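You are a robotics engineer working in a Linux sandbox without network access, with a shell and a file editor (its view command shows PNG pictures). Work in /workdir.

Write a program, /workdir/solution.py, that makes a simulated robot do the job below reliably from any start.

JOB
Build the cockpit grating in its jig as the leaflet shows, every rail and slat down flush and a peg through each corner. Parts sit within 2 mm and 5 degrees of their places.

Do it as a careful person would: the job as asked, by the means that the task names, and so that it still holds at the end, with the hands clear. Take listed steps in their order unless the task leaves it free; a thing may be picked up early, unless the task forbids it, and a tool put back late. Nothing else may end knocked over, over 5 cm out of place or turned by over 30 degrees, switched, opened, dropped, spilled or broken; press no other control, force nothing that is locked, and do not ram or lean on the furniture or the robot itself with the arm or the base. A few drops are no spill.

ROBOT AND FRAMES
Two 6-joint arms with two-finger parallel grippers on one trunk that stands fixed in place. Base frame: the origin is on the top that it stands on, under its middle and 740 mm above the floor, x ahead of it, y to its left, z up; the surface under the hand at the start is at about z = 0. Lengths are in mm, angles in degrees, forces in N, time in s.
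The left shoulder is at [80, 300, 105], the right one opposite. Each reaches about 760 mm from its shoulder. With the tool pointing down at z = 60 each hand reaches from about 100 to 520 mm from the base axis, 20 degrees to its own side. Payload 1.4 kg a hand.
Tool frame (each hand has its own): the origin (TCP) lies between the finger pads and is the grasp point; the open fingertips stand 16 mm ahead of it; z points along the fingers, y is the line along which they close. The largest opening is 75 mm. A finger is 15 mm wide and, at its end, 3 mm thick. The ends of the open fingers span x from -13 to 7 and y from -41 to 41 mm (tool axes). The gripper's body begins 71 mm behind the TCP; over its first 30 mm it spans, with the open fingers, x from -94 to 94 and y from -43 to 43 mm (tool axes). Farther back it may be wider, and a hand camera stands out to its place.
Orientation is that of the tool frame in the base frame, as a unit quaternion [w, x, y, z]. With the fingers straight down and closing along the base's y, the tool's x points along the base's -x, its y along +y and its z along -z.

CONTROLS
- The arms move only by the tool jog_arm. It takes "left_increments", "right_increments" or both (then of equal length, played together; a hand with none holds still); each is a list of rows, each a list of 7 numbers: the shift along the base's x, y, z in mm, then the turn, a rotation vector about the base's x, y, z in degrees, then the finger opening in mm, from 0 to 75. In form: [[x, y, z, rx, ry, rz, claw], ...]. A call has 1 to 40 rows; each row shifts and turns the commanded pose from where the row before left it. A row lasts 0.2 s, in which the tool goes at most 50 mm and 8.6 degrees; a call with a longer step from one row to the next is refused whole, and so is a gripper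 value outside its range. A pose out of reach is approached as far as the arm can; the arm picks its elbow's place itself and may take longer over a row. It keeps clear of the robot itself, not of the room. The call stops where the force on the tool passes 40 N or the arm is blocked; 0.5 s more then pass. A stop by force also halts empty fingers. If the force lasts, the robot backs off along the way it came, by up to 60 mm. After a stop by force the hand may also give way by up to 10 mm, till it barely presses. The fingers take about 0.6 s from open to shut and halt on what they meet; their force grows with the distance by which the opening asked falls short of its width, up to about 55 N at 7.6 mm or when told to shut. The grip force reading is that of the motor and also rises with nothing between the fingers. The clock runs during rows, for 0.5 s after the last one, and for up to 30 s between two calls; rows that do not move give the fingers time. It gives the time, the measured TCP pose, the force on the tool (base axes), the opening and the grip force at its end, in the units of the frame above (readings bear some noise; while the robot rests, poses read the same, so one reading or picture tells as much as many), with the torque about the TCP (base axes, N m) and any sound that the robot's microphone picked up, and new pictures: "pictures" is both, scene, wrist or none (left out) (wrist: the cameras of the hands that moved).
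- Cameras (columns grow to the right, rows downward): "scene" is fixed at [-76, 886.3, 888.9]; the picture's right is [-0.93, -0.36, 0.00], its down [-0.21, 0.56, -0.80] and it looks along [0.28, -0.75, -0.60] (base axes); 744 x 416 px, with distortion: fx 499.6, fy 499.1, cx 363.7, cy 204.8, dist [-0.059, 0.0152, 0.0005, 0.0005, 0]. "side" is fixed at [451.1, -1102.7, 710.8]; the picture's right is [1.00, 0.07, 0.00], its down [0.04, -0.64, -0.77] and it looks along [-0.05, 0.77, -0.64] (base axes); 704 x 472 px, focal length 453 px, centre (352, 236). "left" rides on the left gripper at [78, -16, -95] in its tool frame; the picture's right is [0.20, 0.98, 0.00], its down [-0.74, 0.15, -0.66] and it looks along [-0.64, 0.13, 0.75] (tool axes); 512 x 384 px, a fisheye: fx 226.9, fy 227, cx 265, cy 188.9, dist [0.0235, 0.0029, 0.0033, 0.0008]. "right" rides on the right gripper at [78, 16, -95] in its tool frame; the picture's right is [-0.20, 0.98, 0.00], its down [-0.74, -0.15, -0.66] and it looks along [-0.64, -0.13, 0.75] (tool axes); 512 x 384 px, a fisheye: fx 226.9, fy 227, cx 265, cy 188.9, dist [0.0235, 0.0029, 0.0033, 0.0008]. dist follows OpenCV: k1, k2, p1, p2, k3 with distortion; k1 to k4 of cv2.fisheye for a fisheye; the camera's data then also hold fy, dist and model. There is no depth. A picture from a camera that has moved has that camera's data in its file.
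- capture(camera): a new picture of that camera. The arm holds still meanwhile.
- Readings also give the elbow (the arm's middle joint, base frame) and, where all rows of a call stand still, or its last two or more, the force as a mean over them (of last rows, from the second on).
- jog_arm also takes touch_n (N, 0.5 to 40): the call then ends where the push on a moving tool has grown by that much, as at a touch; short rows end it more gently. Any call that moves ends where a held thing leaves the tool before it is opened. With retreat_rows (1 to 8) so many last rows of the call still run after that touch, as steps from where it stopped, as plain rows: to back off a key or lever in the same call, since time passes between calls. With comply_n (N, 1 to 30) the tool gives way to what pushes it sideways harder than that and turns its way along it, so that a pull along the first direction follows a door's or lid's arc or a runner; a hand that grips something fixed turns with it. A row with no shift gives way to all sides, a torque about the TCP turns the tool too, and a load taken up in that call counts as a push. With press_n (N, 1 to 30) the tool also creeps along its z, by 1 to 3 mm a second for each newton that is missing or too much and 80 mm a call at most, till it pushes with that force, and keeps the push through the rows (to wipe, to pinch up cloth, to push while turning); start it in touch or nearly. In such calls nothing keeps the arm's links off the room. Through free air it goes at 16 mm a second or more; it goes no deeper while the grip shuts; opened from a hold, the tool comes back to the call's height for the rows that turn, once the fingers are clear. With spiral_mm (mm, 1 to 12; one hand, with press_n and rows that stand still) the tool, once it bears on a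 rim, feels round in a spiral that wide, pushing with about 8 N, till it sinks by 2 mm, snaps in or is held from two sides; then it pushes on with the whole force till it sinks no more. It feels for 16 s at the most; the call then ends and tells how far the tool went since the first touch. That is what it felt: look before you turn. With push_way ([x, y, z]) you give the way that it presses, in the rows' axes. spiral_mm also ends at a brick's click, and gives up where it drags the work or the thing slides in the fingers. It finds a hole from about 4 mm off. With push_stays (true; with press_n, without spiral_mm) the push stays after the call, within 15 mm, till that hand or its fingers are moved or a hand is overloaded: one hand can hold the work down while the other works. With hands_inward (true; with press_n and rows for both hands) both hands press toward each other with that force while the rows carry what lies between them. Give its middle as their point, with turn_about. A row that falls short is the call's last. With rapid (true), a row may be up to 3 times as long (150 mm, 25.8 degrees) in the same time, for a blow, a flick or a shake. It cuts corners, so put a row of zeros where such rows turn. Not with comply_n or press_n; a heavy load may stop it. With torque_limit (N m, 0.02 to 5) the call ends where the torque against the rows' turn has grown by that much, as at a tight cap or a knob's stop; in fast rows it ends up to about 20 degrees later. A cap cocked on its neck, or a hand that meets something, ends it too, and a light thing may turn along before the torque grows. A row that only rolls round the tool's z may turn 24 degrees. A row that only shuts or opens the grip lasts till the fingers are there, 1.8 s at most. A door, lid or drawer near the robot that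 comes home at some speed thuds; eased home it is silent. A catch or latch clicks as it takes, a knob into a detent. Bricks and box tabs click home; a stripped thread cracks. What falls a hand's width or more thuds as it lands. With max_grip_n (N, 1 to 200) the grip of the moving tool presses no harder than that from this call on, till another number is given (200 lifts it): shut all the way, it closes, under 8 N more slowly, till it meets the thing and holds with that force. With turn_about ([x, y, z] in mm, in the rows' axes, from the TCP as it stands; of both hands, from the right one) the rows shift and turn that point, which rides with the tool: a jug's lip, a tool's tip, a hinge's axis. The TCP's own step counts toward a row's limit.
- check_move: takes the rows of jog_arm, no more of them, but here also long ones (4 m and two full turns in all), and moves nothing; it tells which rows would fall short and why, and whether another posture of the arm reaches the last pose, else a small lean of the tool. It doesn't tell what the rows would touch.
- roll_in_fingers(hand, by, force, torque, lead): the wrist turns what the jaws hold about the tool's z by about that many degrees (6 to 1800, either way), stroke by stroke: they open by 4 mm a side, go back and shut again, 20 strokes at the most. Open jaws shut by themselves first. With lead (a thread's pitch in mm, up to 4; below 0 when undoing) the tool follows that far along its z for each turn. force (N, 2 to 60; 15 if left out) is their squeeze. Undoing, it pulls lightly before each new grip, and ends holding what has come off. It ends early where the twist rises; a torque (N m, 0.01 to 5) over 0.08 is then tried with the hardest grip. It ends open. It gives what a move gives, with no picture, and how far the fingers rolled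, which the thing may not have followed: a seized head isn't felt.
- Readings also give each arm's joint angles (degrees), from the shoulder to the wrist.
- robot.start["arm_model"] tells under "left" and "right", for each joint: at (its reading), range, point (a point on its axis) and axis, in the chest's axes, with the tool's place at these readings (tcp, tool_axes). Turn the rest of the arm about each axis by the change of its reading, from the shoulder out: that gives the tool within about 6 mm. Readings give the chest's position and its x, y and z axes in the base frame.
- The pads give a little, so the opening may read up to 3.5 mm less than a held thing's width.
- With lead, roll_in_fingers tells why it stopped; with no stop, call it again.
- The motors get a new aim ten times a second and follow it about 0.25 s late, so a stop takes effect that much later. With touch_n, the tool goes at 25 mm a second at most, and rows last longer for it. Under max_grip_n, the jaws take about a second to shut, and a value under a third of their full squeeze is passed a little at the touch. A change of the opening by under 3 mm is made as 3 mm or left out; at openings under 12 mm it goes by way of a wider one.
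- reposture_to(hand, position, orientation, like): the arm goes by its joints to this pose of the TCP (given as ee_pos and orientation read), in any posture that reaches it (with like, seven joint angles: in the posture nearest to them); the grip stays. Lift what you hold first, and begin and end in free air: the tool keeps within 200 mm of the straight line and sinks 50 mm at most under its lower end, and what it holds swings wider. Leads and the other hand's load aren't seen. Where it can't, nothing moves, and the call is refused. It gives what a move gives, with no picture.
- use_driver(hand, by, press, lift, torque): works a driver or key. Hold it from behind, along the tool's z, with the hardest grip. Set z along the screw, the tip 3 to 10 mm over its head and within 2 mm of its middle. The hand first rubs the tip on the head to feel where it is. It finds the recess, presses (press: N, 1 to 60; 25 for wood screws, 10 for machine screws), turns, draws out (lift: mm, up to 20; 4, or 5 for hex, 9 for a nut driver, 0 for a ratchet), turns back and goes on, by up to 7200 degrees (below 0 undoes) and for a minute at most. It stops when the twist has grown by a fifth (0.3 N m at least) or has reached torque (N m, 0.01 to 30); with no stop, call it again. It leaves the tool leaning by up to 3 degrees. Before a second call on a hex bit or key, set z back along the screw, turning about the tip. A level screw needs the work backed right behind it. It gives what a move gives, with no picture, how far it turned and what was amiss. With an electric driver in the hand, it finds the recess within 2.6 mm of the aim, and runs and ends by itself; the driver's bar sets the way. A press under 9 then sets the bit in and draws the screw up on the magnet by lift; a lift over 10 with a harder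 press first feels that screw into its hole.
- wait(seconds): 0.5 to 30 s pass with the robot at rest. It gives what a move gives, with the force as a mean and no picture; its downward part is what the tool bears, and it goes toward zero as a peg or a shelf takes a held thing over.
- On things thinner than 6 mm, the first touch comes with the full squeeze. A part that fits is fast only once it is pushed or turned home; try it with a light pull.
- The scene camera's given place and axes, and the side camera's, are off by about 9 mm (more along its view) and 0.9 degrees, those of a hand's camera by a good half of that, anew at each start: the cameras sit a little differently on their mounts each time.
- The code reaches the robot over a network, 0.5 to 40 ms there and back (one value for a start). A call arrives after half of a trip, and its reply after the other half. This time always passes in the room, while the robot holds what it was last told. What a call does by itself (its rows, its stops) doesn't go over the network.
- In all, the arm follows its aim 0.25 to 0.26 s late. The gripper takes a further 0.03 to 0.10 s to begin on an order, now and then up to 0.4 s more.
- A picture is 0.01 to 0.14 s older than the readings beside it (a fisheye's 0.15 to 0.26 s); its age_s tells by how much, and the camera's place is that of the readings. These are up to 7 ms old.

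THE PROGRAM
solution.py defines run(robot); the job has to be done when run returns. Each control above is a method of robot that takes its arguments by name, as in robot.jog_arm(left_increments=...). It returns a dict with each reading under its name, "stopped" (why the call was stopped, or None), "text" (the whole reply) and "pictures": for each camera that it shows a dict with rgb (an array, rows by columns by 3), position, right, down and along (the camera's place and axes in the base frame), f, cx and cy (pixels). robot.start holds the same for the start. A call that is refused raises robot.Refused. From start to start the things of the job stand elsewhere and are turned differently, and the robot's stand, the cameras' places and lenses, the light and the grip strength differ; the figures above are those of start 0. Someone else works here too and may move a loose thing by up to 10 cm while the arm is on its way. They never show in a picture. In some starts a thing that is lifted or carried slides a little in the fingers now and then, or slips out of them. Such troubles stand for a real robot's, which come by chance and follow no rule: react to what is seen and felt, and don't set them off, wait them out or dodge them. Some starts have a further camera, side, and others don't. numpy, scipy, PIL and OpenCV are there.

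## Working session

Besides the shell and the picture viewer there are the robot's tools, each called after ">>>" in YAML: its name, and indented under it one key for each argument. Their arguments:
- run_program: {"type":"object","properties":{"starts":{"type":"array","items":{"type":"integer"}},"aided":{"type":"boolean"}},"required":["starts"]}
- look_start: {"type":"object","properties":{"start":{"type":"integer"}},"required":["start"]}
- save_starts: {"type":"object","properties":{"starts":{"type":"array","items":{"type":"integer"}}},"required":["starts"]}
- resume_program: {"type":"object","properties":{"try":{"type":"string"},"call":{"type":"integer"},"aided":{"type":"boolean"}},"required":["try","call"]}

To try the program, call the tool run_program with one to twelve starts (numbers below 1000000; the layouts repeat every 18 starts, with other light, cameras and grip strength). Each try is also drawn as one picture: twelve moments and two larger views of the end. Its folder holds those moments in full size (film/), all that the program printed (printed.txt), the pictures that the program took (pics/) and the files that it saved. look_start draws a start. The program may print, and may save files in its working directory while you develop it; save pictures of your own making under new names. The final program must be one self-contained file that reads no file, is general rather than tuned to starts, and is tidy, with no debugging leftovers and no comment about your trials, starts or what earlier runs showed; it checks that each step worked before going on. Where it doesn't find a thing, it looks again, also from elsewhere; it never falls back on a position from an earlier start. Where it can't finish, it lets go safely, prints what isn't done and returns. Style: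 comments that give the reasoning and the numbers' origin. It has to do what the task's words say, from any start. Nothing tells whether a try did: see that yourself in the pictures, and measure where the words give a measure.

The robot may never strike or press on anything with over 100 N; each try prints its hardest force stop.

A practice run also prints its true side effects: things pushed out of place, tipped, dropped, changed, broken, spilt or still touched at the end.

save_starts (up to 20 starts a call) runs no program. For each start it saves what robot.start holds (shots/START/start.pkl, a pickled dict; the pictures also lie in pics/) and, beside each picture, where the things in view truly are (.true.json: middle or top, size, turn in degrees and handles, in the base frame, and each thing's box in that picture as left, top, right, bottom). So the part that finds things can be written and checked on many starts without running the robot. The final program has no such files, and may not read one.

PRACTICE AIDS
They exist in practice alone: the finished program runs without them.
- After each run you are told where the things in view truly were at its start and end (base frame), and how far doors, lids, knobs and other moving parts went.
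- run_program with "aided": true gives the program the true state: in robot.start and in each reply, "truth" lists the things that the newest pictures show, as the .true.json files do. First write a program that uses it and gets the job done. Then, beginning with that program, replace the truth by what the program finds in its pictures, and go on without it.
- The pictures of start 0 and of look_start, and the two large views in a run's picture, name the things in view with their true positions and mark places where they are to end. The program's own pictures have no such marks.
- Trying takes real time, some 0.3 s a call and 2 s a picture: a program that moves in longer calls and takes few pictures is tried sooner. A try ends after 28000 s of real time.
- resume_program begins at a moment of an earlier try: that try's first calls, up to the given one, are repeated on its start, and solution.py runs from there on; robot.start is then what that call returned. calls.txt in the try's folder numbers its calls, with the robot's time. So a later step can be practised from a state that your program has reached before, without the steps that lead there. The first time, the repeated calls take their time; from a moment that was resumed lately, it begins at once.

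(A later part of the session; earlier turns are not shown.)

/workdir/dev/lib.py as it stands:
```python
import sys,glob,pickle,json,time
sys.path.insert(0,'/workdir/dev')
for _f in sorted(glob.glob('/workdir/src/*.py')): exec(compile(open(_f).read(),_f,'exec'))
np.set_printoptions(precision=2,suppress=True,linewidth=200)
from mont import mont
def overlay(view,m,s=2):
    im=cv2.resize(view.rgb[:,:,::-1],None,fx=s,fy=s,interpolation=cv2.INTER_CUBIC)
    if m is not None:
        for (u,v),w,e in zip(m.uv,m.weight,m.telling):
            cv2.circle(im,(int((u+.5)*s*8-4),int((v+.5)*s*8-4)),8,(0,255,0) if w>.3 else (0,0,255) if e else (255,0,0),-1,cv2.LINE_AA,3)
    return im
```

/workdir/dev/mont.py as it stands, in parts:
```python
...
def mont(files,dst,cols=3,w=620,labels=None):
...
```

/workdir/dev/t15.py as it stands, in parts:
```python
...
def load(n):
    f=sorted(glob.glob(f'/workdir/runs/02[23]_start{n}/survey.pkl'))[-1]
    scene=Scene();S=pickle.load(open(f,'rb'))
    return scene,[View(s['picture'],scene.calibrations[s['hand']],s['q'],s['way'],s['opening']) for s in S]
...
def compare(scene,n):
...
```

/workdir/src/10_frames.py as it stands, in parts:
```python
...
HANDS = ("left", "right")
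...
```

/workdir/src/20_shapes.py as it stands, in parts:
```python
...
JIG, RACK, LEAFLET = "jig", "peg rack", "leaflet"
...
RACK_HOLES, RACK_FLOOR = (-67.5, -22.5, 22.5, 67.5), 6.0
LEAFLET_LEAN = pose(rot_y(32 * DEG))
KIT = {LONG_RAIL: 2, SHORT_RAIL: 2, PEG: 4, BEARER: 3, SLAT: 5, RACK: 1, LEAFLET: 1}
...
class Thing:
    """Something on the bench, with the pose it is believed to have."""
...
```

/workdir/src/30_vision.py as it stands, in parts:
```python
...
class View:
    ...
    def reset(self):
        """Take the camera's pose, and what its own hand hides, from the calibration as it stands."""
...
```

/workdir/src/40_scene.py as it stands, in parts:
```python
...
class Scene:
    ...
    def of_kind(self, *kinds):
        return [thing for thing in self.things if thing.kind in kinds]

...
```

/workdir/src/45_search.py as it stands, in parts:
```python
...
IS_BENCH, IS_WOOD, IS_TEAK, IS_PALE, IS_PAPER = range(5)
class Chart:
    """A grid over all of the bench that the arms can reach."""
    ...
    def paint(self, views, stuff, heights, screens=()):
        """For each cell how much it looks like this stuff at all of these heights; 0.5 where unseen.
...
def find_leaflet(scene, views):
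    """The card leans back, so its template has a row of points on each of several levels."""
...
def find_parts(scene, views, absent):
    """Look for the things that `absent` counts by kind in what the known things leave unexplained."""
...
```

```bash
cd /workdir; cat > dev/t17.py <<'E'
exec(open('/workdir/dev/t15.py').read().split("if __name__")[0])
def booted(n):
    scene,views=load(n);P,c,T=pickle.load(open(f'/workdir/dev/boot_{n}.pkl','rb'))
    scene.P=P;scene.things=[Thing(JIG,T)]
    for h in HANDS: scene.calibrations[h].values=c[h]
    views=[v for v in views if v.opening<70]
    for v in views: v.reset()
    return scene,views
if __name__=='__main__':
  for n in map(int,sys.argv[1:]):
    scene,views=booted(n);t=time.time();print('start',n)
    find_leaflet(scene,views);find_parts(scene,views,dict(KIT));print('  time',round(time.time()-t));compare(scene,n)
E
sed -i 's/^            print(kind, round(score, 2).*/            if max(shares) < 0.6: print("  low", kind, round(score, 2), T[:2, 3], np.array(shares))/' src/45_search.py; sed -i 's/pose(rot_y(32 \* DEG))/pose(rot_y(30 * DEG))/' src/20_shapes.py
(python dev/t17.py 0 1 2 3 4 5 6 7 8 > /tmp/o1 2>&1 &  python dev/t17.py 9 10 12 13 14 15 16 17 > /tmp/o2 2>&1; wait); cat /tmp/o1 /tmp/o2 | sed 's/array//g; s/  */ /g'
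```

```text
start 0
 low corner peg 0.89 [ 507.5 -885. ] [0.04]
 low corner peg 0.87 [ 580. -887.5] [0.06]
 low corner peg 0.85 [ 615. -885.] [0.05]
 low corner peg 0.85 [ 580. -267.5] [0.14]
 low corner peg 0.84 [ 657.5 -887.5] [0.06]
 low corner peg 0.84 [ 632.5 -885. ] [0.06]
 low corner peg 0.84 [ 562.5 -885. ] [0.06]
 time 29
 shift [-7.91 -0.82 -0.01] sd [1.75 0.74 0.01] [('leaflet', ([ 604., -128., -4.])), ('peg rack', ([ 455., -595., -0.]))]
start 1
 low corner peg 0.87 [ 652.5 -890. ] [0.06]
 low corner peg 0.84 [ 570. -890.] [0.05]
 low corner peg 0.83 [ 587.5 -890. ] [0.04]
 low corner peg 0.83 [ 625. -887.5] [0.05]
 low corner peg 0.82 [ 605. -890.] [0.06]
 low corner peg 0.79 [ 682.5 -890. ] [0.08]
 low corner peg 0.74 [ 692.5 -847.5] [0.15]
 low corner peg 0.73 [762.5 462.5] [0.2]
 low corner peg 0.73 [710. 462.5] [0.16]
 low corner peg 0.73 [730. 462.5] [0.19]
 low corner peg 0.73 [ 730. -850.] [0.21]
 low corner peg 0.72 [677.5 465. ] [0.16]
 low corner peg 0.72 [790. 462.5] [0.21]
 low corner peg 0.72 [815. 462.5] [0.13]
 low corner peg 0.71 [ 750. -855.] [0.16]
 low corner peg 0.71 [625. 465.] [0.14]
 time 22
 shift [-2.05 -1.99 -0.08] sd [2.68 0.78 0.24] [('leaflet', ([ 601., -171., 2.])), ('peg rack', ([ 460., -597., -0.]))]
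start 2
 low corner peg 0.88 [ -22.5 -845. ] [0.08]
 low corner peg 0.83 [ -77.5 -845. ] [0.14]
 low corner peg 0.79 [ 310. -847.5] [0.09]
 low corner peg 0.79 [ -57.5 -845. ] [0.08]
 low corner peg 0.79 [ 287.5 -847.5] [0.12]
 low corner peg 0.78 [ 327.5 -847.5] [0.12]
 low corner peg 0.78 [ 232.5 -847.5] [0.11]
 low corner peg 0.77 [625. 510.] [0.13]
 low corner peg 0.76 [ 185. -847.5] [0.08]
 low corner peg 0.76 [ -40. -845.] [0.06]
 low corner peg 0.75 [ 270. -847.5] [0.11]
 low corner peg 0.74 [ 212.5 -847.5] [0.13]
 low corner peg 0.74 [607.5 510. ] [0.17]
 low corner peg 0.74 [662.5 512.5] [0.16]
 low corner peg 0.74 [725. 510.] [0.18]
 low corner peg 0.74 [695. 507.5] [0.17]
 low corner peg 0.74 [ 685. -827.5] [0.04]
 low corner peg 0.73 [ 152.5 -847.5] [0.1]
 low corner peg 0.73 [680. 512.5] [0.15]
 low corner peg 0.73 [642.5 512.5] [0.14]
 low corner peg 0.73 [ 632.5 -830. ] [0.06]
 low corner peg 0.73 [ 250. -847.5] [0.12]
 low corner peg 0.72 [ 130. -847.5] [0.1]
 low corner peg 0.72 [ 345. -847.5] [0.07]
 low corner peg 0.71 [745. 512.5] [0.18]
 low corner peg 0.71 [ 395. -847.5] [0.09]
 low corner peg 0.71 [ 745. -805.] [0.19]
 low corner peg 0.7 [770. 512.5] [0.1]
 low corner peg 0.7 [ 725. -800.] [0.17]
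 low corner peg 0.7 [ 777.5 -787.5] [0.07]
 low corner peg 0.7 [785. 505.] [0.05]
 low corner peg 0.7 [ 432.5 -847.5] [0.08]
 low corner peg 0.69 [ 767.5 -745. ] [0.14]
 low corner peg 0.69 [ 377.5 -847.5] [0.06]
 low corner peg 0.69 [707.5 517.5] [0.14]
 low corner peg 0.69 [ 757.5 -862.5] [0.04]
 low corner peg 0.69 [ 770. -802.5] [0.1]
 low corner peg 0.69 [ 660. -830.] [0.06]
 low corner peg 0.68 [ 167.5 -845. ] [0.04]
 low corner peg 0.67 [ 767.5 -762.5] [0.12]
 low corner peg 0.66 [ 682.5 -797.5] [0.14]
 low corner peg 0.66 [525. 67.5] [0.12]
 low corner peg 0.65 [592.5 507.5] [0.14]
 low corner peg 0.64 [775. 457.5] [0.21]
 low corner peg 0.64 [ 77.5 520. ] [0.1]
 low corner peg 0.64 [ 770. -872.5] [0.06]
 low corner peg 0.64 [ 780. -755.] [0.1]
 low corner peg 0.63 [ 707.5 -800. ] [0.18]
 low corner peg 0.63 [ 527.5 -250. ] [0.18]
 low corner peg 0.63 [ 527.5 -267.5] [0.17]
 low corner peg 0.63 [ 527.5 -230. ] [0.17]
 low corner peg 0.63 [525. -85.] [0.15]
 low corner peg 0.63 [525. -67.5] [0.14]
 low corner peg 0.63 [525. -2.5] [0.14]
 low corner peg 0.63 [ 527.5 -212.5] [0.14]
 low corner peg 0.63 [ 527.5 -195. ] [0.15]
 low corner peg 0.63 [525. -50.] [0.16]
 low corner peg 0.63 [ 527.5 -177.5] [0.13]
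 low corner peg 0.63 [525. -22.5] [0.13]
 low corner peg 0.63 [ 527.5 -160. ] [0.13]
 low corner peg 0.63 [525. 17.5] [0.13]
 low corner peg 0.63 [525. 50.] [0.12]
 low corner peg 0.63 [ 527.5 -132.5] [0.14]
 low corner peg 0.63 [575. 510.] [0.13]
 low corner peg 0.63 [ 767.5 -420. ] [0.22]
 low corner peg 0.62 [ 530. -300.] [0.19]
 low corner peg 0.62 [ 527.5 -112.5] [0.14]
 low corner peg 0.62 [ 595. -1147.5] [0.04]
 low corner peg 0.62 [712.5 62.5] [0.04]
 low corner peg 0.62 [ 770. -280.] [0.18]
 low corner peg 0.8 [ 690. -375.] [0.56]
 time 29
 MISSING corner peg [483.0, -545.0, 23.0] 165.0
 EXTRA corner peg [ 451.66 -497.46 17. ]
 EXTRA corner peg [ 687.85 -374.85 5.85]
 shift [-0.29 -3.06 -0.01] sd [1.95 0.76 0.01] [('leaflet', ([ 534., -119., -1.])), ('peg rack', ([ 413., -548., -0.]))]
start 3
 low short rail 0.93 [452.5 152.5] [0.45 0.47 0.44 0.46]
 low long rail 0.79 [387.5 52.5] [0.13 0.27 0.2 0.17]
 low long rail 0.76 [ 200. -280.] [0.32 0.47 0.45 0.53]
 low long bearer 0.73 [525. 37.5] [0.09 0.07 0.05 0.05]
 low long bearer 0.72 [ 72.5 -892.5] [0.11 0.15 0.14 0.1 ]
 low long bearer 0.72 [ 245. -895.] [0.15 0.11 0.13 0.07]
 low long bearer 0.72 [490. 37.5] [0.09 0.06 0.05 0.03]
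 low long bearer 0.71 [ 290. -300.] [0.1 0.07 0.09 0.07]
 low long bearer 0.71 [700. 465.] [0.25 0.23 0.35 0.27]
 low corner peg 0.89 [ -45. -890.] [0.21]
 low corner peg 0.84 [ 115. -890.] [0.11]
 low corner peg 0.83 [302.5 27.5] [0.14]
 low corner peg 0.82 [282.5 27.5] [0.13]
 low corner peg 0.82 [322.5 30. ] [0.15]
 low corner peg 0.81 [ -20. -890.] [0.18]
 low corner peg 0.81 [340. 30.] [0.12]
 low corner peg 0.81 [522.5 42.5] [0.17]
 low corner peg 0.79 [497.5 37.5] [0.12]
 low corner peg 0.79 [452.5 35. ] [0.1]
 low corner peg 0.79 [ 370. -890.] [0.06]
 low corner peg 0.79 [397.5 35. ] [0.13]
 low corner peg 0.79 [ 72.5 -890. ] [0.13]
 low corner peg 0.79 [442.5 52.5] [0.17]
 low corner peg 0.78 [ 25. -890.] [0.11]
 low corner peg 0.78 [382.5 32.5] [0.15]
 low corner peg 0.78 [427.5 35. ] [0.14]
 low corner peg 0.78 [327.5 47.5] [0.13]
 low corner peg 0.78 [365. 32.5] [0.16]
 low corner peg 0.77 [ 97.5 -890. ] [0.1]
 low corner peg 0.77 [ -2.5 -890. ] [0.11]
 low corner peg 0.77 [ 335. -890.] [0.05]
 low corner peg 0.77 [407.5 52.5] [0.18]
 low corner peg 0.77 [ 265. -890.] [0.09]
 time 29
 MISSING long rail [385.0, 45.0, 10.0] 2.0
 MISSING short rail [196.0, -323.0, 10.0] -92.0
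 MISSING long bearer [471.0, 155.0, 10.0] -1.0
 EXTRA short rail [452.8 153.18 15.99]
 EXTRA long rail [ 199.45 -281.57 9.99]
 EXTRA long bearer [699.59 464.57 10. ]
 shift [ 1.74 -1.81 -0.01] sd [1.42 0.45 0.01] [('leaflet', ([564., -50., 3.])), ('peg rack', ([ 466., -596., -0.]))]
start 4
 low long bearer 0.75 [697.5 465. ] [0.34 0.27 0.37 0.29]
 low long rail 0.73 [400. 50.] [0.15 0.28 0.2 0.2 ]
 low cross slat 0.73 [ 597.5 -892.5] [0.29 0.37 0.27 0.39]
 low cross slat 0.73 [ 37.5 -890. ] [0.22 0.13 0.07 0.1 ]
 low cross slat 0.72 [ 727.5 -850. ] [0.34 0.26 0.29 0.31]
 low corner peg 0.88 [ 562.5 -542.5] [0.26]
 low corner peg 0.88 [ 267.5 -775. ] [0.21]
 low corner peg 0.88 [ 502.5 -532.5] [0.23]
 low corner peg 0.87 [ 317.5 -630. ] [0.19]
 low corner peg 0.87 [ 547.5 -390. ] [0.29]
 low corner peg 0.86 [ 485. -885.] [0.04]
 low corner peg 0.86 [ 500. -377.5] [0.27]
 low corner peg 0.83 [505. 32.5] [0.1]
 low corner peg 0.83 [ 502.5 -887.5] [0.06]
 low corner peg 0.82 [ 325. -547.5] [0.23]
 low corner peg 0.82 [ 552.5 -455. ] [0.25]
 low corner peg 0.82 [ 550. -420.] [0.15]
 low corner peg 0.82 [445. 32.5] [0.09]
 low corner peg 0.81 [487.5 32.5] [0.1]
 low corner peg 0.81 [462.5 32.5] [0.1]
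 low corner peg 0.81 [ 470. -887.5] [0.05]
 low corner peg 0.81 [ 557.5 -502.5] [0.16]
 low corner peg 0.81 [ 557.5 -472.5] [0.14]
 low corner peg 0.8 [ 325. -392.5] [0.23]
 low corner peg 0.8 [437.5 282.5] [0.17]
 low corner peg 0.79 [ 290. -702.5] [0.18]
 low corner peg 0.79 [262.5 52.5] [0.19]
 low corner peg 0.79 [ 277.5 -740. ] [0.16]
 low corner peg 0.79 [ 550. -437.5] [0.27]
 low corner peg 0.78 [ 500. -415.] [0.2]
 low corner peg 0.78 [ 502.5 -497.5] [0.2]
 low corner peg 0.78 [ 500. -452.5] [0.21]
 low corner peg 0.78 [ 560. -520.] [0.24]
 low corner peg 0.77 [ 495. -432.5] [0.2]
 low corner peg 0.77 [ 495. -472.5] [0.23]
 low corner peg 0.77 [ 282.5 -720. ] [0.19]
 low corner peg 0.77 [377.5 260. ] [0.16]
 low corner peg 0.77 [505. 50.] [0.16]
 low corner peg 0.76 [457.5 50. ] [0.18]
 low corner peg 0.76 [ 302.5 -662.5] [0.15]
 time 23
 MISSING long rail [406.0, 44.0, 10.0] 1.0
 MISSING long bearer [330.0, 239.0, 10.0] -158.0
 MISSING cross slat [335.0, -469.0, 10.0] -89.0
 MISSING cross slat [305.0, -703.0, 10.0] 72.0
 MISSING cross slat [513.0, -451.0, 10.0] -88.0
 MISSING cross slat [569.0, -463.0, 10.0] 96.0
 EXTRA long bearer [696.76 464.87 10. ]
 EXTRA cross slat [ 597.18 -889.84 9.98]
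 EXTRA cross slat [287.71 222.44 9.98]
 shift [-9.98 -1.95 -0.01] sd [2.98 1.64 0.01] [('leaflet', ([ 607., -189., -1.])), ('peg rack', ([ 452., -597., -0.]))]
start 5
 low corner peg 0.88 [ 610. -892.5] [0.04]
 low corner peg 0.84 [ 585. -892.5] [0.04]
 low corner peg 0.83 [ 640. -892.5] [0.07]
 low corner peg 0.83 [ 657.5 -892.5] [0.05]
 low corner peg 0.83 [ 567.5 -892.5] [0.05]
 time 27
 shift [-6.02 -4.04 -0.01] sd [2.7 0.94 0.01] [('leaflet', ([ 620., -167., -4.])), ('peg rack', ([ 456., -599., -0.]))]
start 6
 low short rail 0.85 [ 102.5 -455. ] [0.19 0.24 0.33 0.28]
 low long rail 0.8 [ 425. -145.] [0.26 0.3 0.28 0.35]
 low short rail 0.8 [ 122.5 -985. ] [0.1 0.14 0.24 0.17]
 low long rail 0.74 [ 245. -985.] [0.29 0.2 0.18 0.3 ]
 low short rail 0.7 [ 440. -985.] [0.13 0.15 0.25 0.17]
 time 23
 MISSING long rail [424.0, -153.0, 10.0] -180.0
 MISSING short rail [99.0, -448.0, 10.0] -177.0
 shift [ 2.44 0.32 -0.08] sd [0.48 0.5 0.25] [('leaflet', ([ 624., -302., 1.])), ('peg rack', ([ 467., -695., -0.]))]
start 7
 low short rail 0.77 [ 315. -460.] [0.38 0.19 0.23 0.4 ]
 low short rail 0.76 [ 197.5 -425. ] [0.25 0.22 0.28 0.28]
 low long bearer 0.76 [ 92.5 -895. ] [0.12 0.17 0.22 0.19]
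 low long bearer 0.75 [690. 472.5] [0.35 0.27 0.35 0.29]
 low short rail 0.73 [580. 265.] [0.29 0.26 0.24 0.29]
 low long bearer 0.72 [ 232.5 -895. ] [0.14 0.11 0.12 0.08]
 low cross slat 0.71 [467.5 -7.5] [0.11 0.08 0.09 0.08]
 low peg rack 0.88 [ 187.5 -427.5] [0.52]
 low corner peg 0.89 [ 632.5 -882.5] [0.1]
 low corner peg 0.89 [ 590. -322.5] [0.19]
 low corner peg 0.88 [ 290. -555.] [0.15]
 low corner peg 0.88 [ 307.5 -610. ] [0.26]
 low corner peg 0.88 [ 510. -512.5] [0.23]
 low corner peg 0.87 [ 437.5 -510. ] [0.28]
 low corner peg 0.87 [ 295. -487.5] [0.2]
 low corner peg 0.87 [ 305. -380.] [0.21]
 low corner peg 0.87 [ 297.5 -460. ] [0.24]
 low corner peg 0.87 [ 300. -432.5] [0.22]
 low corner peg 0.87 [ 485. -360.] [0.21]
 low corner peg 0.86 [545. 375.] [0.24]
 low corner peg 0.86 [ 302.5 -405. ] [0.24]
 low corner peg 0.86 [ 290. -535.] [0.17]
 low corner peg 0.86 [ 440. -355.] [0.2]
 low corner peg 0.86 [ 292.5 -507.5] [0.18]
 low corner peg 0.85 [ 72.5 -890. ] [0.07]
 low corner peg 0.85 [ 447.5 -677.5] [0.28]
 low corner peg 0.85 [ 387.5 -505. ] [0.23]
 low corner peg 0.85 [ 660. -885.] [0.06]
 low corner peg 0.84 [620. 145.] [0.17]
 low corner peg 0.84 [ 307.5 -362.5] [0.32]
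 low corner peg 0.84 [ 380. -350.] [0.18]
 low corner peg 0.83 [ 552.5 -580. ] [0.26]
 low corner peg 0.83 [ 107.5 -890. ] [0.05]
 low corner peg 0.82 [ 697.5 -885. ] [0.1]
 low corner peg 0.82 [552.5 335. ] [0.19]
 low corner peg 0.82 [ 20. -890.] [0.11]
 low corner peg 0.82 [ 90. -890.] [0.05]
 low corner peg 0.82 [ -15. -890.] [0.06]
 low corner peg 0.82 [ 680. -885.] [0.07]
 low corner peg 0.82 [465. 42.5] [0.13]
 low corner peg 0.81 [605. 180.] [0.15]
 low corner peg 0.81 [587.5 232.5] [0.23]
 low corner peg 0.81 [562.5 305. ] [0.23]
 low corner peg 0.81 [592.5 217.5] [0.17]
 low corner peg 0.81 [600. 195.] [0.25]
 low corner peg 0.81 [ 117.5 -410. ] [0.52]
 low corner peg 0.81 [275. 100.] [0.16]
 low corner peg 0.81 [512.5 107.5] [0.27]
 low corner peg 0.8 [577.5 257.5] [0.15]
 low corner peg 0.79 [ 615. -885.] [0.08]
 low corner peg 0.79 [ 502.5 -472.5] [0.14]
 low corner peg 0.79 [ 382.5 -645. ] [0.14]
 low corner peg 0.79 [482.5 42.5] [0.1]
 low corner peg 0.79 [547.5 350. ] [0.21]
 low corner peg 0.79 [610. 165.] [0.27]
 low corner peg 0.79 [ 497.5 -435. ] [0.17]
 low corner peg 0.78 [247.5 -55. ] [0.14]
 low corner peg 0.78 [ 487.5 -390. ] [0.18]
 low corner peg 0.78 [ 370. -585.] [0.29]
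 low corner peg 0.78 [ 502.5 -495. ] [0.19]
 low corner peg 0.78 [ 410. -660.] [0.21]
 low corner peg 0.78 [ 495. -452.5] [0.19]
 low corner peg 0.78 [ 492.5 -405. ] [0.16]
 low corner peg 0.78 [ 337.5 -625. ] [0.15]
 low corner peg 0.77 [ 50. -890.] [0.08]
 low corner peg 0.77 [520. 47.5] [0.19]
 low corner peg 0.77 [ 432.5 -487.5] [0.18]
 low corner peg 0.77 [437.5 40. ] [0.12]
 low corner peg 0.77 [ 440. -390.] [0.17]
 low corner peg 0.77 [557.5 320. ] [0.24]
 low corner peg 0.77 [575. 275.] [0.23]
 low corner peg 0.77 [ 375. -367.5] [0.22]
 low corner peg 0.77 [ 125. -890.] [0.07]
 low corner peg 0.77 [ 425. -665.] [0.19]
 low corner peg 0.76 [417.5 40. ] [0.16]
 low corner peg 0.76 [ 435. -372.5] [0.2]
 low corner peg 0.76 [455. -10.] [0.16]
 low corner peg 0.76 [215. -57.5] [0.18]
 low corner peg 0.76 [ 440. -432.5] [0.2]
 low corner peg 0.76 [ 377.5 -412.5] [0.27]
 low corner peg 0.76 [ 695. -840.] [0.34]
 low corner peg 0.76 [567.5 290. ] [0.17]
 low corner peg 0.76 [ 367.5 -637.5] [0.23]
 low corner peg 0.76 [ 432.5 -450. ] [0.22]
 low corner peg 0.75 [452.5 -27.5] [0.12]
 low corner peg 0.75 [ 352.5 -630. ] [0.19]
 low corner peg 0.75 [ 380. -455.] [0.27]
 low corner peg 0.75 [252.5 57.5] [0.15]
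 low corner peg 0.75 [ 380. -475.] [0.16]
 low corner peg 0.75 [ 192.5 -325. ] [0.21]
 low corner peg 0.75 [492.5 60. ] [0.12]
 low corner peg 0.75 [ -32.5 -890. ] [0.16]
 low corner peg 0.75 [ 182.5 -890. ] [0.05]
 low corner peg 0.75 [ 525. -577.5] [0.25]
 low corner peg 0.75 [ 432.5 -415. ] [0.24]
 low corner peg 0.74 [ 397.5 -650. ] [0.23]
 low corner peg 0.74 [ 332.5 -890. ] [0.05]
 low corner peg 0.74 [ 217.5 -890. ] [0.07]
 low corner peg 0.74 [450. 60.] [0.1]
 low corner peg 0.74 [252.5 37.5] [0.18]
 low corner peg 0.74 [ 285. -890.] [0.05]
 low corner peg 0.74 [ 440. -472.5] [0.12]
 low corner peg 0.74 [ 590. -305.] [0.17]
 low corner peg 0.74 [ 322.5 -615. ] [0.23]
 low corner peg 0.74 [ 377.5 -395. ] [0.26]
 low corner peg 0.74 [ 742.5 -407.5] [0.29]
 low corner peg 0.74 [ 377.5 -430. ] [0.21]
 low corner peg 0.73 [ 200. -890.] [0.07]
 low corner peg 0.73 [477.5 57.5] [0.14]
 low corner peg 0.73 [470. -17.5] [0.17]
 low corner peg 0.73 [ 352.5 -890. ] [0.05]
 low corner peg 0.73 [ 597.5 -885. ] [0.04]
 low corner peg 0.73 [ 235. -890.] [0.06]
 low corner peg 0.72 [522.5 67.5] [0.17]
 low corner peg 0.72 [237.5 -35. ] [0.16]
 low corner peg 0.72 [ 267.5 -890. ] [0.07]
 low corner peg 0.72 [ 445. -405.] [0.1]
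 low corner peg 0.72 [492.5 102.5] [0.25]
 low corner peg 0.72 [437.5 -10. ] [0.15]
 low corner peg 0.72 [485. -12.5] [0.17]
 low corner peg 0.72 [450. 107.5] [0.24]
 low corner peg 0.72 [ 165. -890.] [0.04]
 low corner peg 0.71 [407.5 60. ] [0.19]
 low corner peg 0.71 [380. 105.] [0.2]
 low corner peg 0.71 [412.5 100. ] [0.24]
< truncated 29 characters >890.] [0.07]
 low corner peg 0.71 [ 142.5 -890. ] [0.08]
 low corner peg 0.71 [497.5 45. ] [0.1]
 low corner peg 0.71 [ 392.5 -485. ] [0.12]
 low corner peg 0.71 [340. 100.] [0.25]
 low corner peg 0.71 [297.5 100. ] [0.25]
 low corner peg 0.71 [ 487.5 -422.5] [0.19]
 low corner peg 0.71 [367.5 97.5] [0.23]
 low corner peg 0.71 [ 827.5 -807.5] [0.23]
 low corner peg 0.7 [ 712.5 -840. ] [0.29]
 low corner peg 0.7 [ 777.5 -845. ] [0.24]
 low corner peg 0.7 [ 392.5 -467.5] [0.13]
 low corner peg 0.7 [ 645. -842.5] [0.18]
 low corner peg 0.7 [465. 102.5] [0.14]
 low corner peg 0.7 [325. 97.5] [0.21]
 low corner peg 0.7 [ 387.5 -382.5] [0.15]
 low corner peg 0.7 [415. -32.5] [0.14]
 low corner peg 0.7 [285. -50.] [0.13]
 low corner peg 0.7 [ 735. -847.5] [0.16]
 low corner peg 0.7 [ 795. -845.] [0.23]
 low corner peg 0.7 [350. 37.5] [0.14]
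 low corner peg 0.7 [ 830. -790.] [0.23]
 low corner peg 0.7 [ 370. -890.] [0.06]
 low corner peg 0.7 [425. 55.] [0.12]
 low corner peg 0.7 [325. -45.] [0.18]
 low corner peg 0.7 [ 390. -422.5] [0.14]
 low corner peg 0.7 [ 535. -592.5] [0.27]
 low corner peg 0.69 [ 492.5 -885. ] [0.04]
 low corner peg 0.69 [370. 37.5] [0.16]
 low corner peg 0.69 [ -22.5 -740. ] [0.04]
 low corner peg 0.69 [ 820. -837.5] [0.25]
 low corner peg 0.69 [322.5 60. ] [0.15]
 low corner peg 0.69 [ -32.5 -727.5] [0.04]
 low corner peg 0.69 [285. 57.5] [0.14]
 low corner peg 0.69 [375. -37.5] [0.17]
 low corner peg 0.69 [545. 470.] [0.18]
 low corner peg 0.69 [422.5 -12.5] [0.11]
 low corner peg 0.69 [ 390. -442.5] [0.14]
 low corner peg 0.69 [215. -35.] [0.2]
 low corner peg 0.69 [332.5 37.5] [0.14]
 low corner peg 0.69 [367.5 60. ] [0.11]
 low corner peg 0.69 [425. 107.5] [0.15]
 low corner peg 0.68 [ 377.5 -600. ] [0.1]
 low corner peg 0.68 [402.5 -15. ] [0.11]
 low corner peg 0.68 [392.5 40. ] [0.19]
 low corner peg 0.68 [380. -17.5] [0.12]
 low corner peg 0.68 [315. 37.5] [0.14]
 low corner peg 0.68 [ 402.5 -890. ] [0.08]
 low corner peg 0.68 [ 465. -887.5] [0.04]
 low corner peg 0.67 [360. -20.] [0.12]
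 low corner peg 0.67 [262.5 -30. ] [0.16]
 low corner peg 0.67 [297.5 37.5] [0.14]
 low corner peg 0.67 [342.5 -22.5] [0.12]
 low corner peg 0.67 [282.5 -27.5] [0.14]
 low corner peg 0.67 [280. 37.5] [0.16]
 low corner peg 0.67 [230. -52.5] [0.14]
 low corner peg 0.67 [312.5 -25. ] [0.13]
 low corner peg 0.67 [270. 60.] [0.15]
 low corner peg 0.67 [395. 100.] [0.11]
 low corner peg 0.67 [ 390. -405.] [0.16]
 low corner peg 0.67 [-60. 472.5] [0.14]
 low corner peg 0.66 [810. 427.5] [0.21]
 low corner peg 0.66 [ 817.5 -777.5] [0.26]
 low corner peg 0.66 [480. 112.5] [0.16]
 low corner peg 0.66 [ 817.5 -820. ] [0.31]
 low corner peg 0.66 [300. -47.5] [0.16]
 low corner peg 0.66 [ 590. -867.5] [0.07]
 low corner peg 0.66 [262.5 -52.5] [0.13]
 low corner peg 0.66 [ 752.5 -840. ] [0.23]
 low corner peg 0.66 [ 422.5 -890. ] [0.06]
 low corner peg 0.66 [480. -30.] [0.18]
 low corner peg 0.66 [587.5 55. ] [0.09]
 low corner peg 0.65 [ 92.5 475. ] [0.07]
 low corner peg 0.65 [810. 455.] [0.26]
 low corner peg 0.65 [-45. 475.] [0.12]
 low corner peg 0.65 [ 692.5 -867.5] [0.08]
 low corner peg 0.65 [ 817.5 -422.5] [0.12]
 low corner peg 0.65 [ 0. -887.5] [0.05]
 low corner peg 0.65 [302.5 60. ] [0.1]
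 low corner peg 0.65 [ 570. -1147.5] [0.04]
 low corner peg 0.64 [340. -42.5] [0.15]
 low corner peg 0.64 [115. 475.] [0.07]
 low corner peg 0.64 [812.5 -57.5] [0.04]
 low corner peg 0.64 [ 440. -890.] [0.07]
 low corner peg 0.64 [360. -40.] [0.19]
 low corner peg 0.64 [ -47.5 -717.5] [0.04]
 low corner peg 0.64 [ 50. 472.5] [0.1]
 low corner peg 0.64 [392.5 62.5] [0.22]
 low corner peg 0.64 [352.5 62.5] [0.18]
 low corner peg 0.63 [ 252.5 -892.5] [0.07]
 low corner peg 0.63 [505. 67.5] [0.17]
 low corner peg 0.63 [587.5 37.5] [0.04]
 low corner peg 0.63 [587.5 20. ] [0.05]
 low corner peg 0.63 [587.5 2.5] [0.07]
 low corner peg 0.63 [ 590. -235.] [0.04]
 low corner peg 0.63 [ 815. -795.] [0.25]
 low corner peg 0.63 [587.5 -85. ] [0.04]
 low corner peg 0.63 [ 815. -330.] [0.07]
 low corner peg 0.63 [-15. 472.5] [0.13]
 low corner peg 0.63 [ 817.5 -472.5] [0.19]
 low corner peg 0.63 [ 587.5 -200. ] [0.08]
 low corner peg 0.63 [ 587.5 -180. ] [0.09]
 low corner peg 0.63 [ 587.5 -107.5] [0.05]
 low corner peg 0.62 [590. -15.] [0.04]
 low corner peg 0.62 [590. -35.] [0.05]
 low corner peg 0.62 [590. -52.5] [0.07]
 low corner peg 0.62 [ 827.5 -407.5] [0.19]
 low corner peg 0.62 [ 815. -347.5] [0.11]
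 low corner peg 0.62 [ 587.5 -157.5] [0.04]
 low corner peg 0.62 [767.5 -47.5] [0.04]
 low corner peg 0.62 [ 817.5 -700. ] [0.25]
 low corner peg 0.62 [ 587.5 -217.5] [0.04]
 low corner peg 0.62 [ 757.5 -322.5] [0.04]
 low corner peg 0.62 [ 815. -377.5] [0.12]
 low corner peg 0.62 [ 587.5 -137.5] [0.04]
 low corner peg 0.62 [ 820. -667.5] [0.21]
 low corner peg 0.62 [132.5 475. ] [0.05]
 low corner peg 0.62 [ 677.5 -862.5] [0.11]
 low corner peg 0.86 [245. 47.5] [0.49]
 time 23
 MISSING long rail [352.0, -32.0, 10.0] -174.0
 MISSING long rail [392.0, 50.0, 10.0] 1.0
 MISSING short rail [190.0, -424.0, 10.0] -89.0
 WRONG short rail [311.0, -460.0, 10.0] -96.0 1 -0.0
 MISSING corner peg [746.0, -411.0, 17.0] 30.0
 MISSING long bearer [401.0, 104.0, 10.0] 1.0
 MISSING long bearer [591.0, 258.0, 10.0] 109.0
 MISSING cross slat [386.0, -429.0, 10.0] -88.0
 MISSING cross slat [442.0, -434.0, 10.0] 89.0
 MISSING cross slat [501.0, -438.0, 10.0] -80.0
 MISSING cross slat [381.0, -648.0, 10.0] -26.0
 EXTRA long bearer [691.62 471.61 9.99]
 EXTRA corner peg [243.86 46.49 5.85]
 shift [-2.22 0.99 0.99] sd [2.57 2. 2.24] [('leaflet', ([ 603., -134., -4.])), ('peg rack', ([ 188., -430., 0.]))]
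start 8
 low long rail 0.83 [207.5 -40. ] [0.29 0.29 0.35 0.39]
 low short rail 0.78 [ -17.5 -477.5] [0.1 0.37 0.27 0.12]
 low corner peg 0.83 [105. -65.] [0.18]
 low corner peg 0.82 [ -60. -887.5] [0.08]
 low corner peg 0.82 [ -15. -887.5] [0.08]
 time 9
 WRONG long rail [219.0, -50.0, 10.0] -178.0 1 -0.0
 WRONG short rail [0.0, -477.0, 10.0] 112.0 -180 0.0
 shift [-9.31 1.63 0.74] sd [1.47 1.84 1.97] [('leaflet', ([ 496., -183., -6.])), ('peg rack', ([ 357., -592., -0.]))]
start 9
 low short rail 0.85 [ 175. -377.5] [0.16 0.19 0.25 0.23]
 low short rail 0.73 [ 565. -940.] [0.14 0.15 0.22 0.17]
 low short rail 0.72 [ 135. -940.] [0.11 0.08 0.18 0.17]
 low corner peg 0.88 [ 515. -932.5] [0.12]
 low corner peg 0.87 [ 627.5 -932.5] [0.08]
 low corner peg 0.87 [ 487.5 -932.5] [0.08]
 low corner peg 0.86 [ 580. -935.] [0.09]
 low corner peg 0.85 [ 132.5 -467.5] [0.13]
 low corner peg 0.85 [ 147.5 -472.5] [0.23]
 low corner peg 0.85 [ 557.5 -932.5] [0.14]
 low corner peg 0.84 [ 600. -932.5] [0.09]
 low corner peg 0.82 [ 535. -932.5] [0.09]
 low corner peg 0.82 [ 655. -935.] [0.11]
 low corner peg 0.79 [ 470. -932.5] [0.08]
 low corner peg 0.79 [ 675. -935.] [0.11]
 time 23
 MISSING short rail [174.0, -376.0, 10.0] -106.0
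 shift [-6.2 -2.35 -0.01] sd [2.49 1. 0.01] [('leaflet', ([ 608., -276., -4.])), ('peg rack', ([ 456., -647., -0.]))]
start 10
 low long rail 0.84 [402.5 360. ] [0.22 0.25 0.25 0.34]
 low short rail 0.84 [142.5 57.5] [0.39 0.3 0.4 0.48]
 low short rail 0.8 [247.5 -7.5] [0.27 0.21 0.23 0.25]
 low short rail 0.78 [230. -12.5] [0.11 0.34 0.24 0.16]
 low short rail 0.74 [122.5 57.5] [0.19 0.4 0.57 0.23]
 low corner peg 0.89 [ 417.5 -1075. ] [0.24]
 low corner peg 0.87 [ 280. -885.] [0.15]
 low corner peg 0.86 [ 347.5 -922.5] [0.18]
 low corner peg 0.86 [ 280. -827.5] [0.14]
 low corner peg 0.86 [ 247.5 -825. ] [0.24]
 low corner peg 0.86 [ 410. -1147.5] [0.04]
 low corner peg 0.84 [ 347.5 -1147.5] [0.04]
 low corner peg 0.84 [ 382.5 -925. ] [0.19]
 low corner peg 0.84 [ 250. -885.] [0.2]
 low corner peg 0.84 [ 350. -1005.] [0.19]
 low corner peg 0.83 [ 280. -950.] [0.12]
 low corner peg 0.83 [ 422.5 -1090. ] [0.05]
 low corner peg 0.83 [ 280. -100.] [0.16]
 low corner peg 0.82 [ 445. -1005.] [0.21]
 low corner peg 0.82 [235. 32.5] [0.16]
 low corner peg 0.82 [265. 340.] [0.09]
 low corner peg 0.82 [225. 60.] [0.2]
 low corner peg 0.82 [ 265. -105.] [0.18]
 low corner peg 0.82 [247.5 -5. ] [0.15]
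 low corner peg 0.82 [240. 17.5] [0.15]
 low corner peg 0.82 [255. -25.] [0.12]
 low corner peg 0.81 [275. -82.5] [0.1]
 low corner peg 0.81 [270. -67.5] [0.1]
 low corner peg 0.81 [260. -40.] [0.14]
 low corner peg 0.8 [ 252.5 -950. ] [0.21]
 low corner peg 0.8 [540. 367.5] [0.2]
 low corner peg 0.8 [200. 80.] [0.19]
 low corner peg 0.8 [250. -70.] [0.15]
 low corner peg 0.8 [ 252.5 -1010. ] [0.24]
 low corner peg 0.79 [ 375. -907.5] [0.31]
 low corner peg 0.79 [222.5 5. ] [0.17]
 time 24
 MISSING long rail [417.0, 353.0, 10.0] -178.0
 WRONG short rail [146.0, 59.0, 10.0] -97.0 0 -0.0
 MISSING short rail [250.0, -11.0, 10.0] 110.0
 EXTRA short rail [132.08 59.21 15.98]
 shift [-11.32 -0.29 0.42] sd [1.63 0.62 1.55] [('leaflet', ([613., 226., -2.])), ('peg rack', ([ 454., -195., -0.]))]
start 12
 low corner peg 0.86 [ 630. -892.5] [0.06]
 low corner peg 0.85 [ 592.5 -892.5] [0.05]
 time 26
 shift [-1.27 -4.35 -0.07] sd [2.8 1.19 0.24] [('leaflet', ([ 590., -118., -1.])), ('peg rack', ([ 460., -600., -0.]))]
start 13
 low long rail 0.77 [390. 20.] [0.15 0.27 0.22 0.18]
 low long rail 0.71 [677.5 432.5] [0.19 0.19 0.25 0.22]
 low long rail 0.7 [ 180. -935.] [0.22 0.11 0.17 0.27]
 low corner peg 0.87 [ 652.5 -920. ] [0.06]
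 low corner peg 0.86 [ 685. -920.] [0.07]
 low corner peg 0.85 [ 607.5 -922.5] [0.05]
 low corner peg 0.84 [ 632.5 -920. ] [0.06]
 low corner peg 0.83 [490. 25.] [0.12]
 low corner peg 0.83 [417.5 5. ] [0.08]
 low corner peg 0.82 [397.5 5. ] [0.13]
 low corner peg 0.81 [ 702.5 -920. ] [0.06]
 low corner peg 0.81 [377.5 5. ] [0.1]
 low corner peg 0.79 [525. 12.5] [0.19]
 low corner peg 0.79 [455. 25.] [0.13]
 low corner peg 0.78 [ 667.5 -922.5] [0.07]
 low corner peg 0.78 [365. 22.5] [0.17]
 low corner peg 0.77 [360. 2.5] [0.14]
 low corner peg 0.76 [ 545. -360.] [0.56]
 time 23
 MISSING long rail [383.0, 7.0, 10.0] 0.0
 shift [11.49 7.48 -0.01] sd [3.99 2. 0.01] [('leaflet', ([ 604., -240., 6.])), ('peg rack', ([ 480., -636., -0.]))]
start 14
 low long rail 0.77 [390. 50.] [0.25 0.2 0.26 0.26]
 low cross slat 0.76 [ 115. -892.5] [0.13 0.11 0.05 0.07]
 low cross slat 0.75 [730. 470.] [0.33 0.27 0.27 0.19]
 low long rail 0.73 [ 210. -892.5] [0.2 0.11 0.15 0.25]
 low cross slat 0.72 [ 737.5 -845. ] [0.28 0.18 0.2 0.17]
 low cross slat 0.7 [630. 470.] [0.43 0.32 0.31 0.24]
 low corner peg 0.88 [ 495. -477.5] [0.23]
 low corner peg 0.85 [ 625. -882.5] [0.06]
 low corner peg 0.83 [ 610. -387.5] [0.1]
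 low corner peg 0.82 [ 607.5 -882.5] [0.06]
 low corner peg 0.81 [ 655. -882.5] [0.05]
 low corner peg 0.81 [ 492.5 -320. ] [0.2]
 low corner peg 0.81 [ 67.5 -887.5] [0.06]
 low corner peg 0.79 [ 100. -887.5] [0.06]
 low corner peg 0.79 [ 685. -882.5] [0.09]
 low corner peg 0.78 [ 25. -887.5] [0.1]
 low corner peg 0.78 [415. 47.5] [0.16]
 low corner peg 0.78 [457.5 47.5] [0.13]
 low corner peg 0.78 [ 495. -442.5] [0.18]
 low corner peg 0.77 [ 492.5 -362.5] [0.18]
 low corner peg 0.77 [ 490. -462.5] [0.16]
 low corner peg 0.77 [ 495. -400.] [0.2]
 low corner peg 0.77 [ -22.5 -890. ] [0.11]
 low corner peg 0.76 [ 487.5 -337.5] [0.14]
 low corner peg 0.76 [497.5 47.5] [0.13]
 low corner peg 0.76 [ 50. -887.5] [0.07]
 low corner peg 0.76 [ 487.5 -380. ] [0.21]
 low corner peg 0.76 [ 620. -400.] [0.12]
 low corner peg 0.76 [515. 50.] [0.17]
 low corner peg 0.75 [255. 67.5] [0.13]
 low corner peg 0.75 [ 492.5 -425. ] [0.21]
 low corner peg 0.75 [ 117.5 -887.5] [0.07]
 low corner peg 0.74 [725. 470.] [0.27]
 low corner peg 0.74 [ 700. -842.5] [0.28]
 low corner peg 0.73 [457.5 65. ] [0.08]
 low corner peg 0.73 [ 737.5 -842.5] [0.19]
 low corner peg 0.73 [ 7.5 -890. ] [0.12]
 low corner peg 0.73 [410. 65.] [0.16]
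 low corner peg 0.73 [ 610. -370.] [0.07]
 low corner peg 0.72 [257.5 47.5] [0.17]
 low corner peg 0.72 [ 790. -840.] [0.22]
 time 25
 MISSING long rail [402.0, 56.0, 10.0] 180.0
 MISSING cross slat [504.0, -401.0, 10.0] 90.0
 EXTRA cross slat [630.45 470.62 10. ]
 shift [-9.29 1.12 -0.01] sd [1.8 1.26 0.01] [('leaflet', ([ 619., -201., -3.])), ('peg rack', ([ 457., -593., -0.]))]
start 15
 low long rail 0.76 [380. 72.5] [0.28 0.28 0.3 0.38]
 low corner peg 0.81 [277.5 100. ] [0.15]
 low corner peg 0.81 [302.5 97.5] [0.12]
 low corner peg 0.8 [337.5 95. ] [0.11]
 low corner peg 0.8 [ 267.5 -1140. ] [0.15]
 low corner peg 0.8 [367.5 92.5] [0.14]
 low corner peg 0.79 [ 265. -1120.] [0.25]
 low corner peg 0.79 [397.5 90. ] [0.16]
 low corner peg 0.77 [320. 97.5] [0.13]
 low corner peg 0.77 [245. 100.] [0.12]
 low corner peg 0.76 [512.5 630. ] [0.12]
 low corner peg 0.76 [460. 85.] [0.22]
 low corner peg 0.76 [ -15. -795.] [0.07]
 low corner peg 0.76 [ 732.5 -770. ] [0.06]
 low corner peg 0.75 [702.5 567.5] [0.12]
 low corner peg 0.75 [540. 630.] [0.09]
 low corner peg 0.75 [ -45. -797.5] [0.17]
 low corner peg 0.74 [ 20. -797.5] [0.08]
 time 26
 WRONG long rail [380.0, 75.0, 10.0] 175.0 -180 -0.0
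 shift [0.85 3.84 0.36] sd [0.92 1.09 1.46] [('leaflet', ([609., -92., 2.])), ('peg rack', ([ 466., -490., -0.]))]
start 16
 low long rail 0.81 [387.5 55. ] [0.17 0.29 0.13 0.2 ]
 low long rail 0.72 [ 207.5 -892.5] [0.21 0.11 0.16 0.27]
 low long rail 0.7 [387.5 35. ] [0.22 0.24 0.29 0.26]
 low corner peg 0.88 [ 630. -882.5] [0.06]
 low corner peg 0.83 [ 607.5 -882.5] [0.06]
 time 25
 MISSING long rail [394.0, 48.0, 10.0] 0.0
 shift [-5.61 -0.05 -0.02] sd [1.05 0.65 0.01] [('leaflet', ([ 601., -179., -3.])), ('peg rack', ([ 458., -594., -0.]))]
start 17
 low long rail 0.85 [400. 62.5] [0.14 0.29 0.17 0.16]
 low long rail 0.73 [ 97.5 -895. ] [0.26 0.14 0.19 0.32]
 low long rail 0.71 [677.5 472.5] [0.24 0.32 0.42 0.32]
 low corner peg 0.9 [ -10. -890.] [0.1]
 low corner peg 0.87 [ -37.5 -890. ] [0.15]
 low corner peg 0.81 [502.5 42.5] [0.13]
 low corner peg 0.81 [477.5 42.5] [0.12]
 low corner peg 0.81 [405. 42.5] [0.18]
 low corner peg 0.81 [317.5 42.5] [0.12]
 low corner peg 0.81 [457.5 42.5] [0.1]
 low corner peg 0.8 [297.5 42.5] [0.13]
 low corner peg 0.8 [387.5 42.5] [0.18]
 low corner peg 0.8 [337.5 42.5] [0.13]
 low corner peg 0.8 [437.5 42.5] [0.14]
 low corner peg 0.8 [365. 42.5] [0.15]
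 low corner peg 0.78 [535. 47.5] [0.2]
 low corner peg 0.77 [337.5 62.5] [0.14]
 low corner peg 0.77 [385. 60.] [0.1]
 low corner peg 0.77 [295. 62.5] [0.12]
 low corner peg 0.75 [535. 65.] [0.2]
 low corner peg 0.75 [265. 67.5] [0.18]
 low corner peg 0.75 [495. 57.5] [0.12]
 low corner peg 0.74 [417.5 62.5] [0.25]
 low corner peg 0.74 [465. 62.5] [0.11]
 low corner peg 0.73 [ 82.5 -890. ] [0.07]
 low corner peg 0.72 [ 727.5 -852.5] [0.1]
 low corner peg 0.72 [510. 60.] [0.14]
 low corner peg 0.72 [267.5 45. ] [0.22]
 low corner peg 0.72 [ 100. -890.] [0.09]
 time 26
 MISSING long rail [399.0, 53.0, 10.0] -1.0
 EXTRA long rail [675.24 472.54 16. ]
 shift [ 5.55 1.71 -0.01] sd [2.66 1.37 0.01] [('leaflet', ([ 605., -108., 6.])), ('peg rack', ([ 472., -593., -0.]))]
```

```bash
cd /workdir; cat > /tmp/v.py <<'E'
exec(open('/workdir/dev/t17.py').read().split("if __name__")[0])
ims=[]
for n in map(int,sys.argv[1:]):
    scene,views=booted(n);find_leaflet(scene,views);c=Chart(2.5);sc=scene.of_kind(LEAFLET)
    L=[c.paint(views,k,h,sc) for k,h in ((IS_BENCH,[0]),(IS_PALE,(5,15)),(IS_TEAK,(5,15)))]
    im=(np.stack(L,-1)*255).astype(np.uint8)[60:440,100:680][::-1,::-1]
    ims.append(np.ascontiguousarray(im))
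mont(ims,'/workdir/dev/a.png',2,870)
E
python /tmp/v.py 7 4 6 9
```

```text
Traceback (most recent call last):
  File "/tmp/v.py", line 1, in <module>
    exec(open('/workdir/dev/t17.py').read().split("if __name__")[0])
    ~~~~^^^^^^^^^^^^^^^^^^^^^^^^^^^^^^^^^^^^^^^^^^^^^^^^^^^^^^^^^^^^
  File "<string>", line 1
    exec(open('/workdir/dev/t15.py').read().split("
                                                  ^
SyntaxError: unterminated string literal (detected at line 1)
```

```bash
cd /workdir; python - <<'E'
a=open('dev/t15.py').read().split("if __name__")[0]
b=open('dev/t17.py').read().split("\n",1)[1]
open('dev/plib.py','w').write(a+b.split("if __name__")[0])
open('dev/t17.py','w').write("exec(open('/workdir/dev/plib.py').read())\nif __name__"+b.split("if __name__")[1])
E
sed -i "1s/.*/exec(open('\/workdir\/dev\/plib.py').read())/" /tmp/v.py; python /tmp/v.py 7 4 6 9
```

```text
(no output)
```

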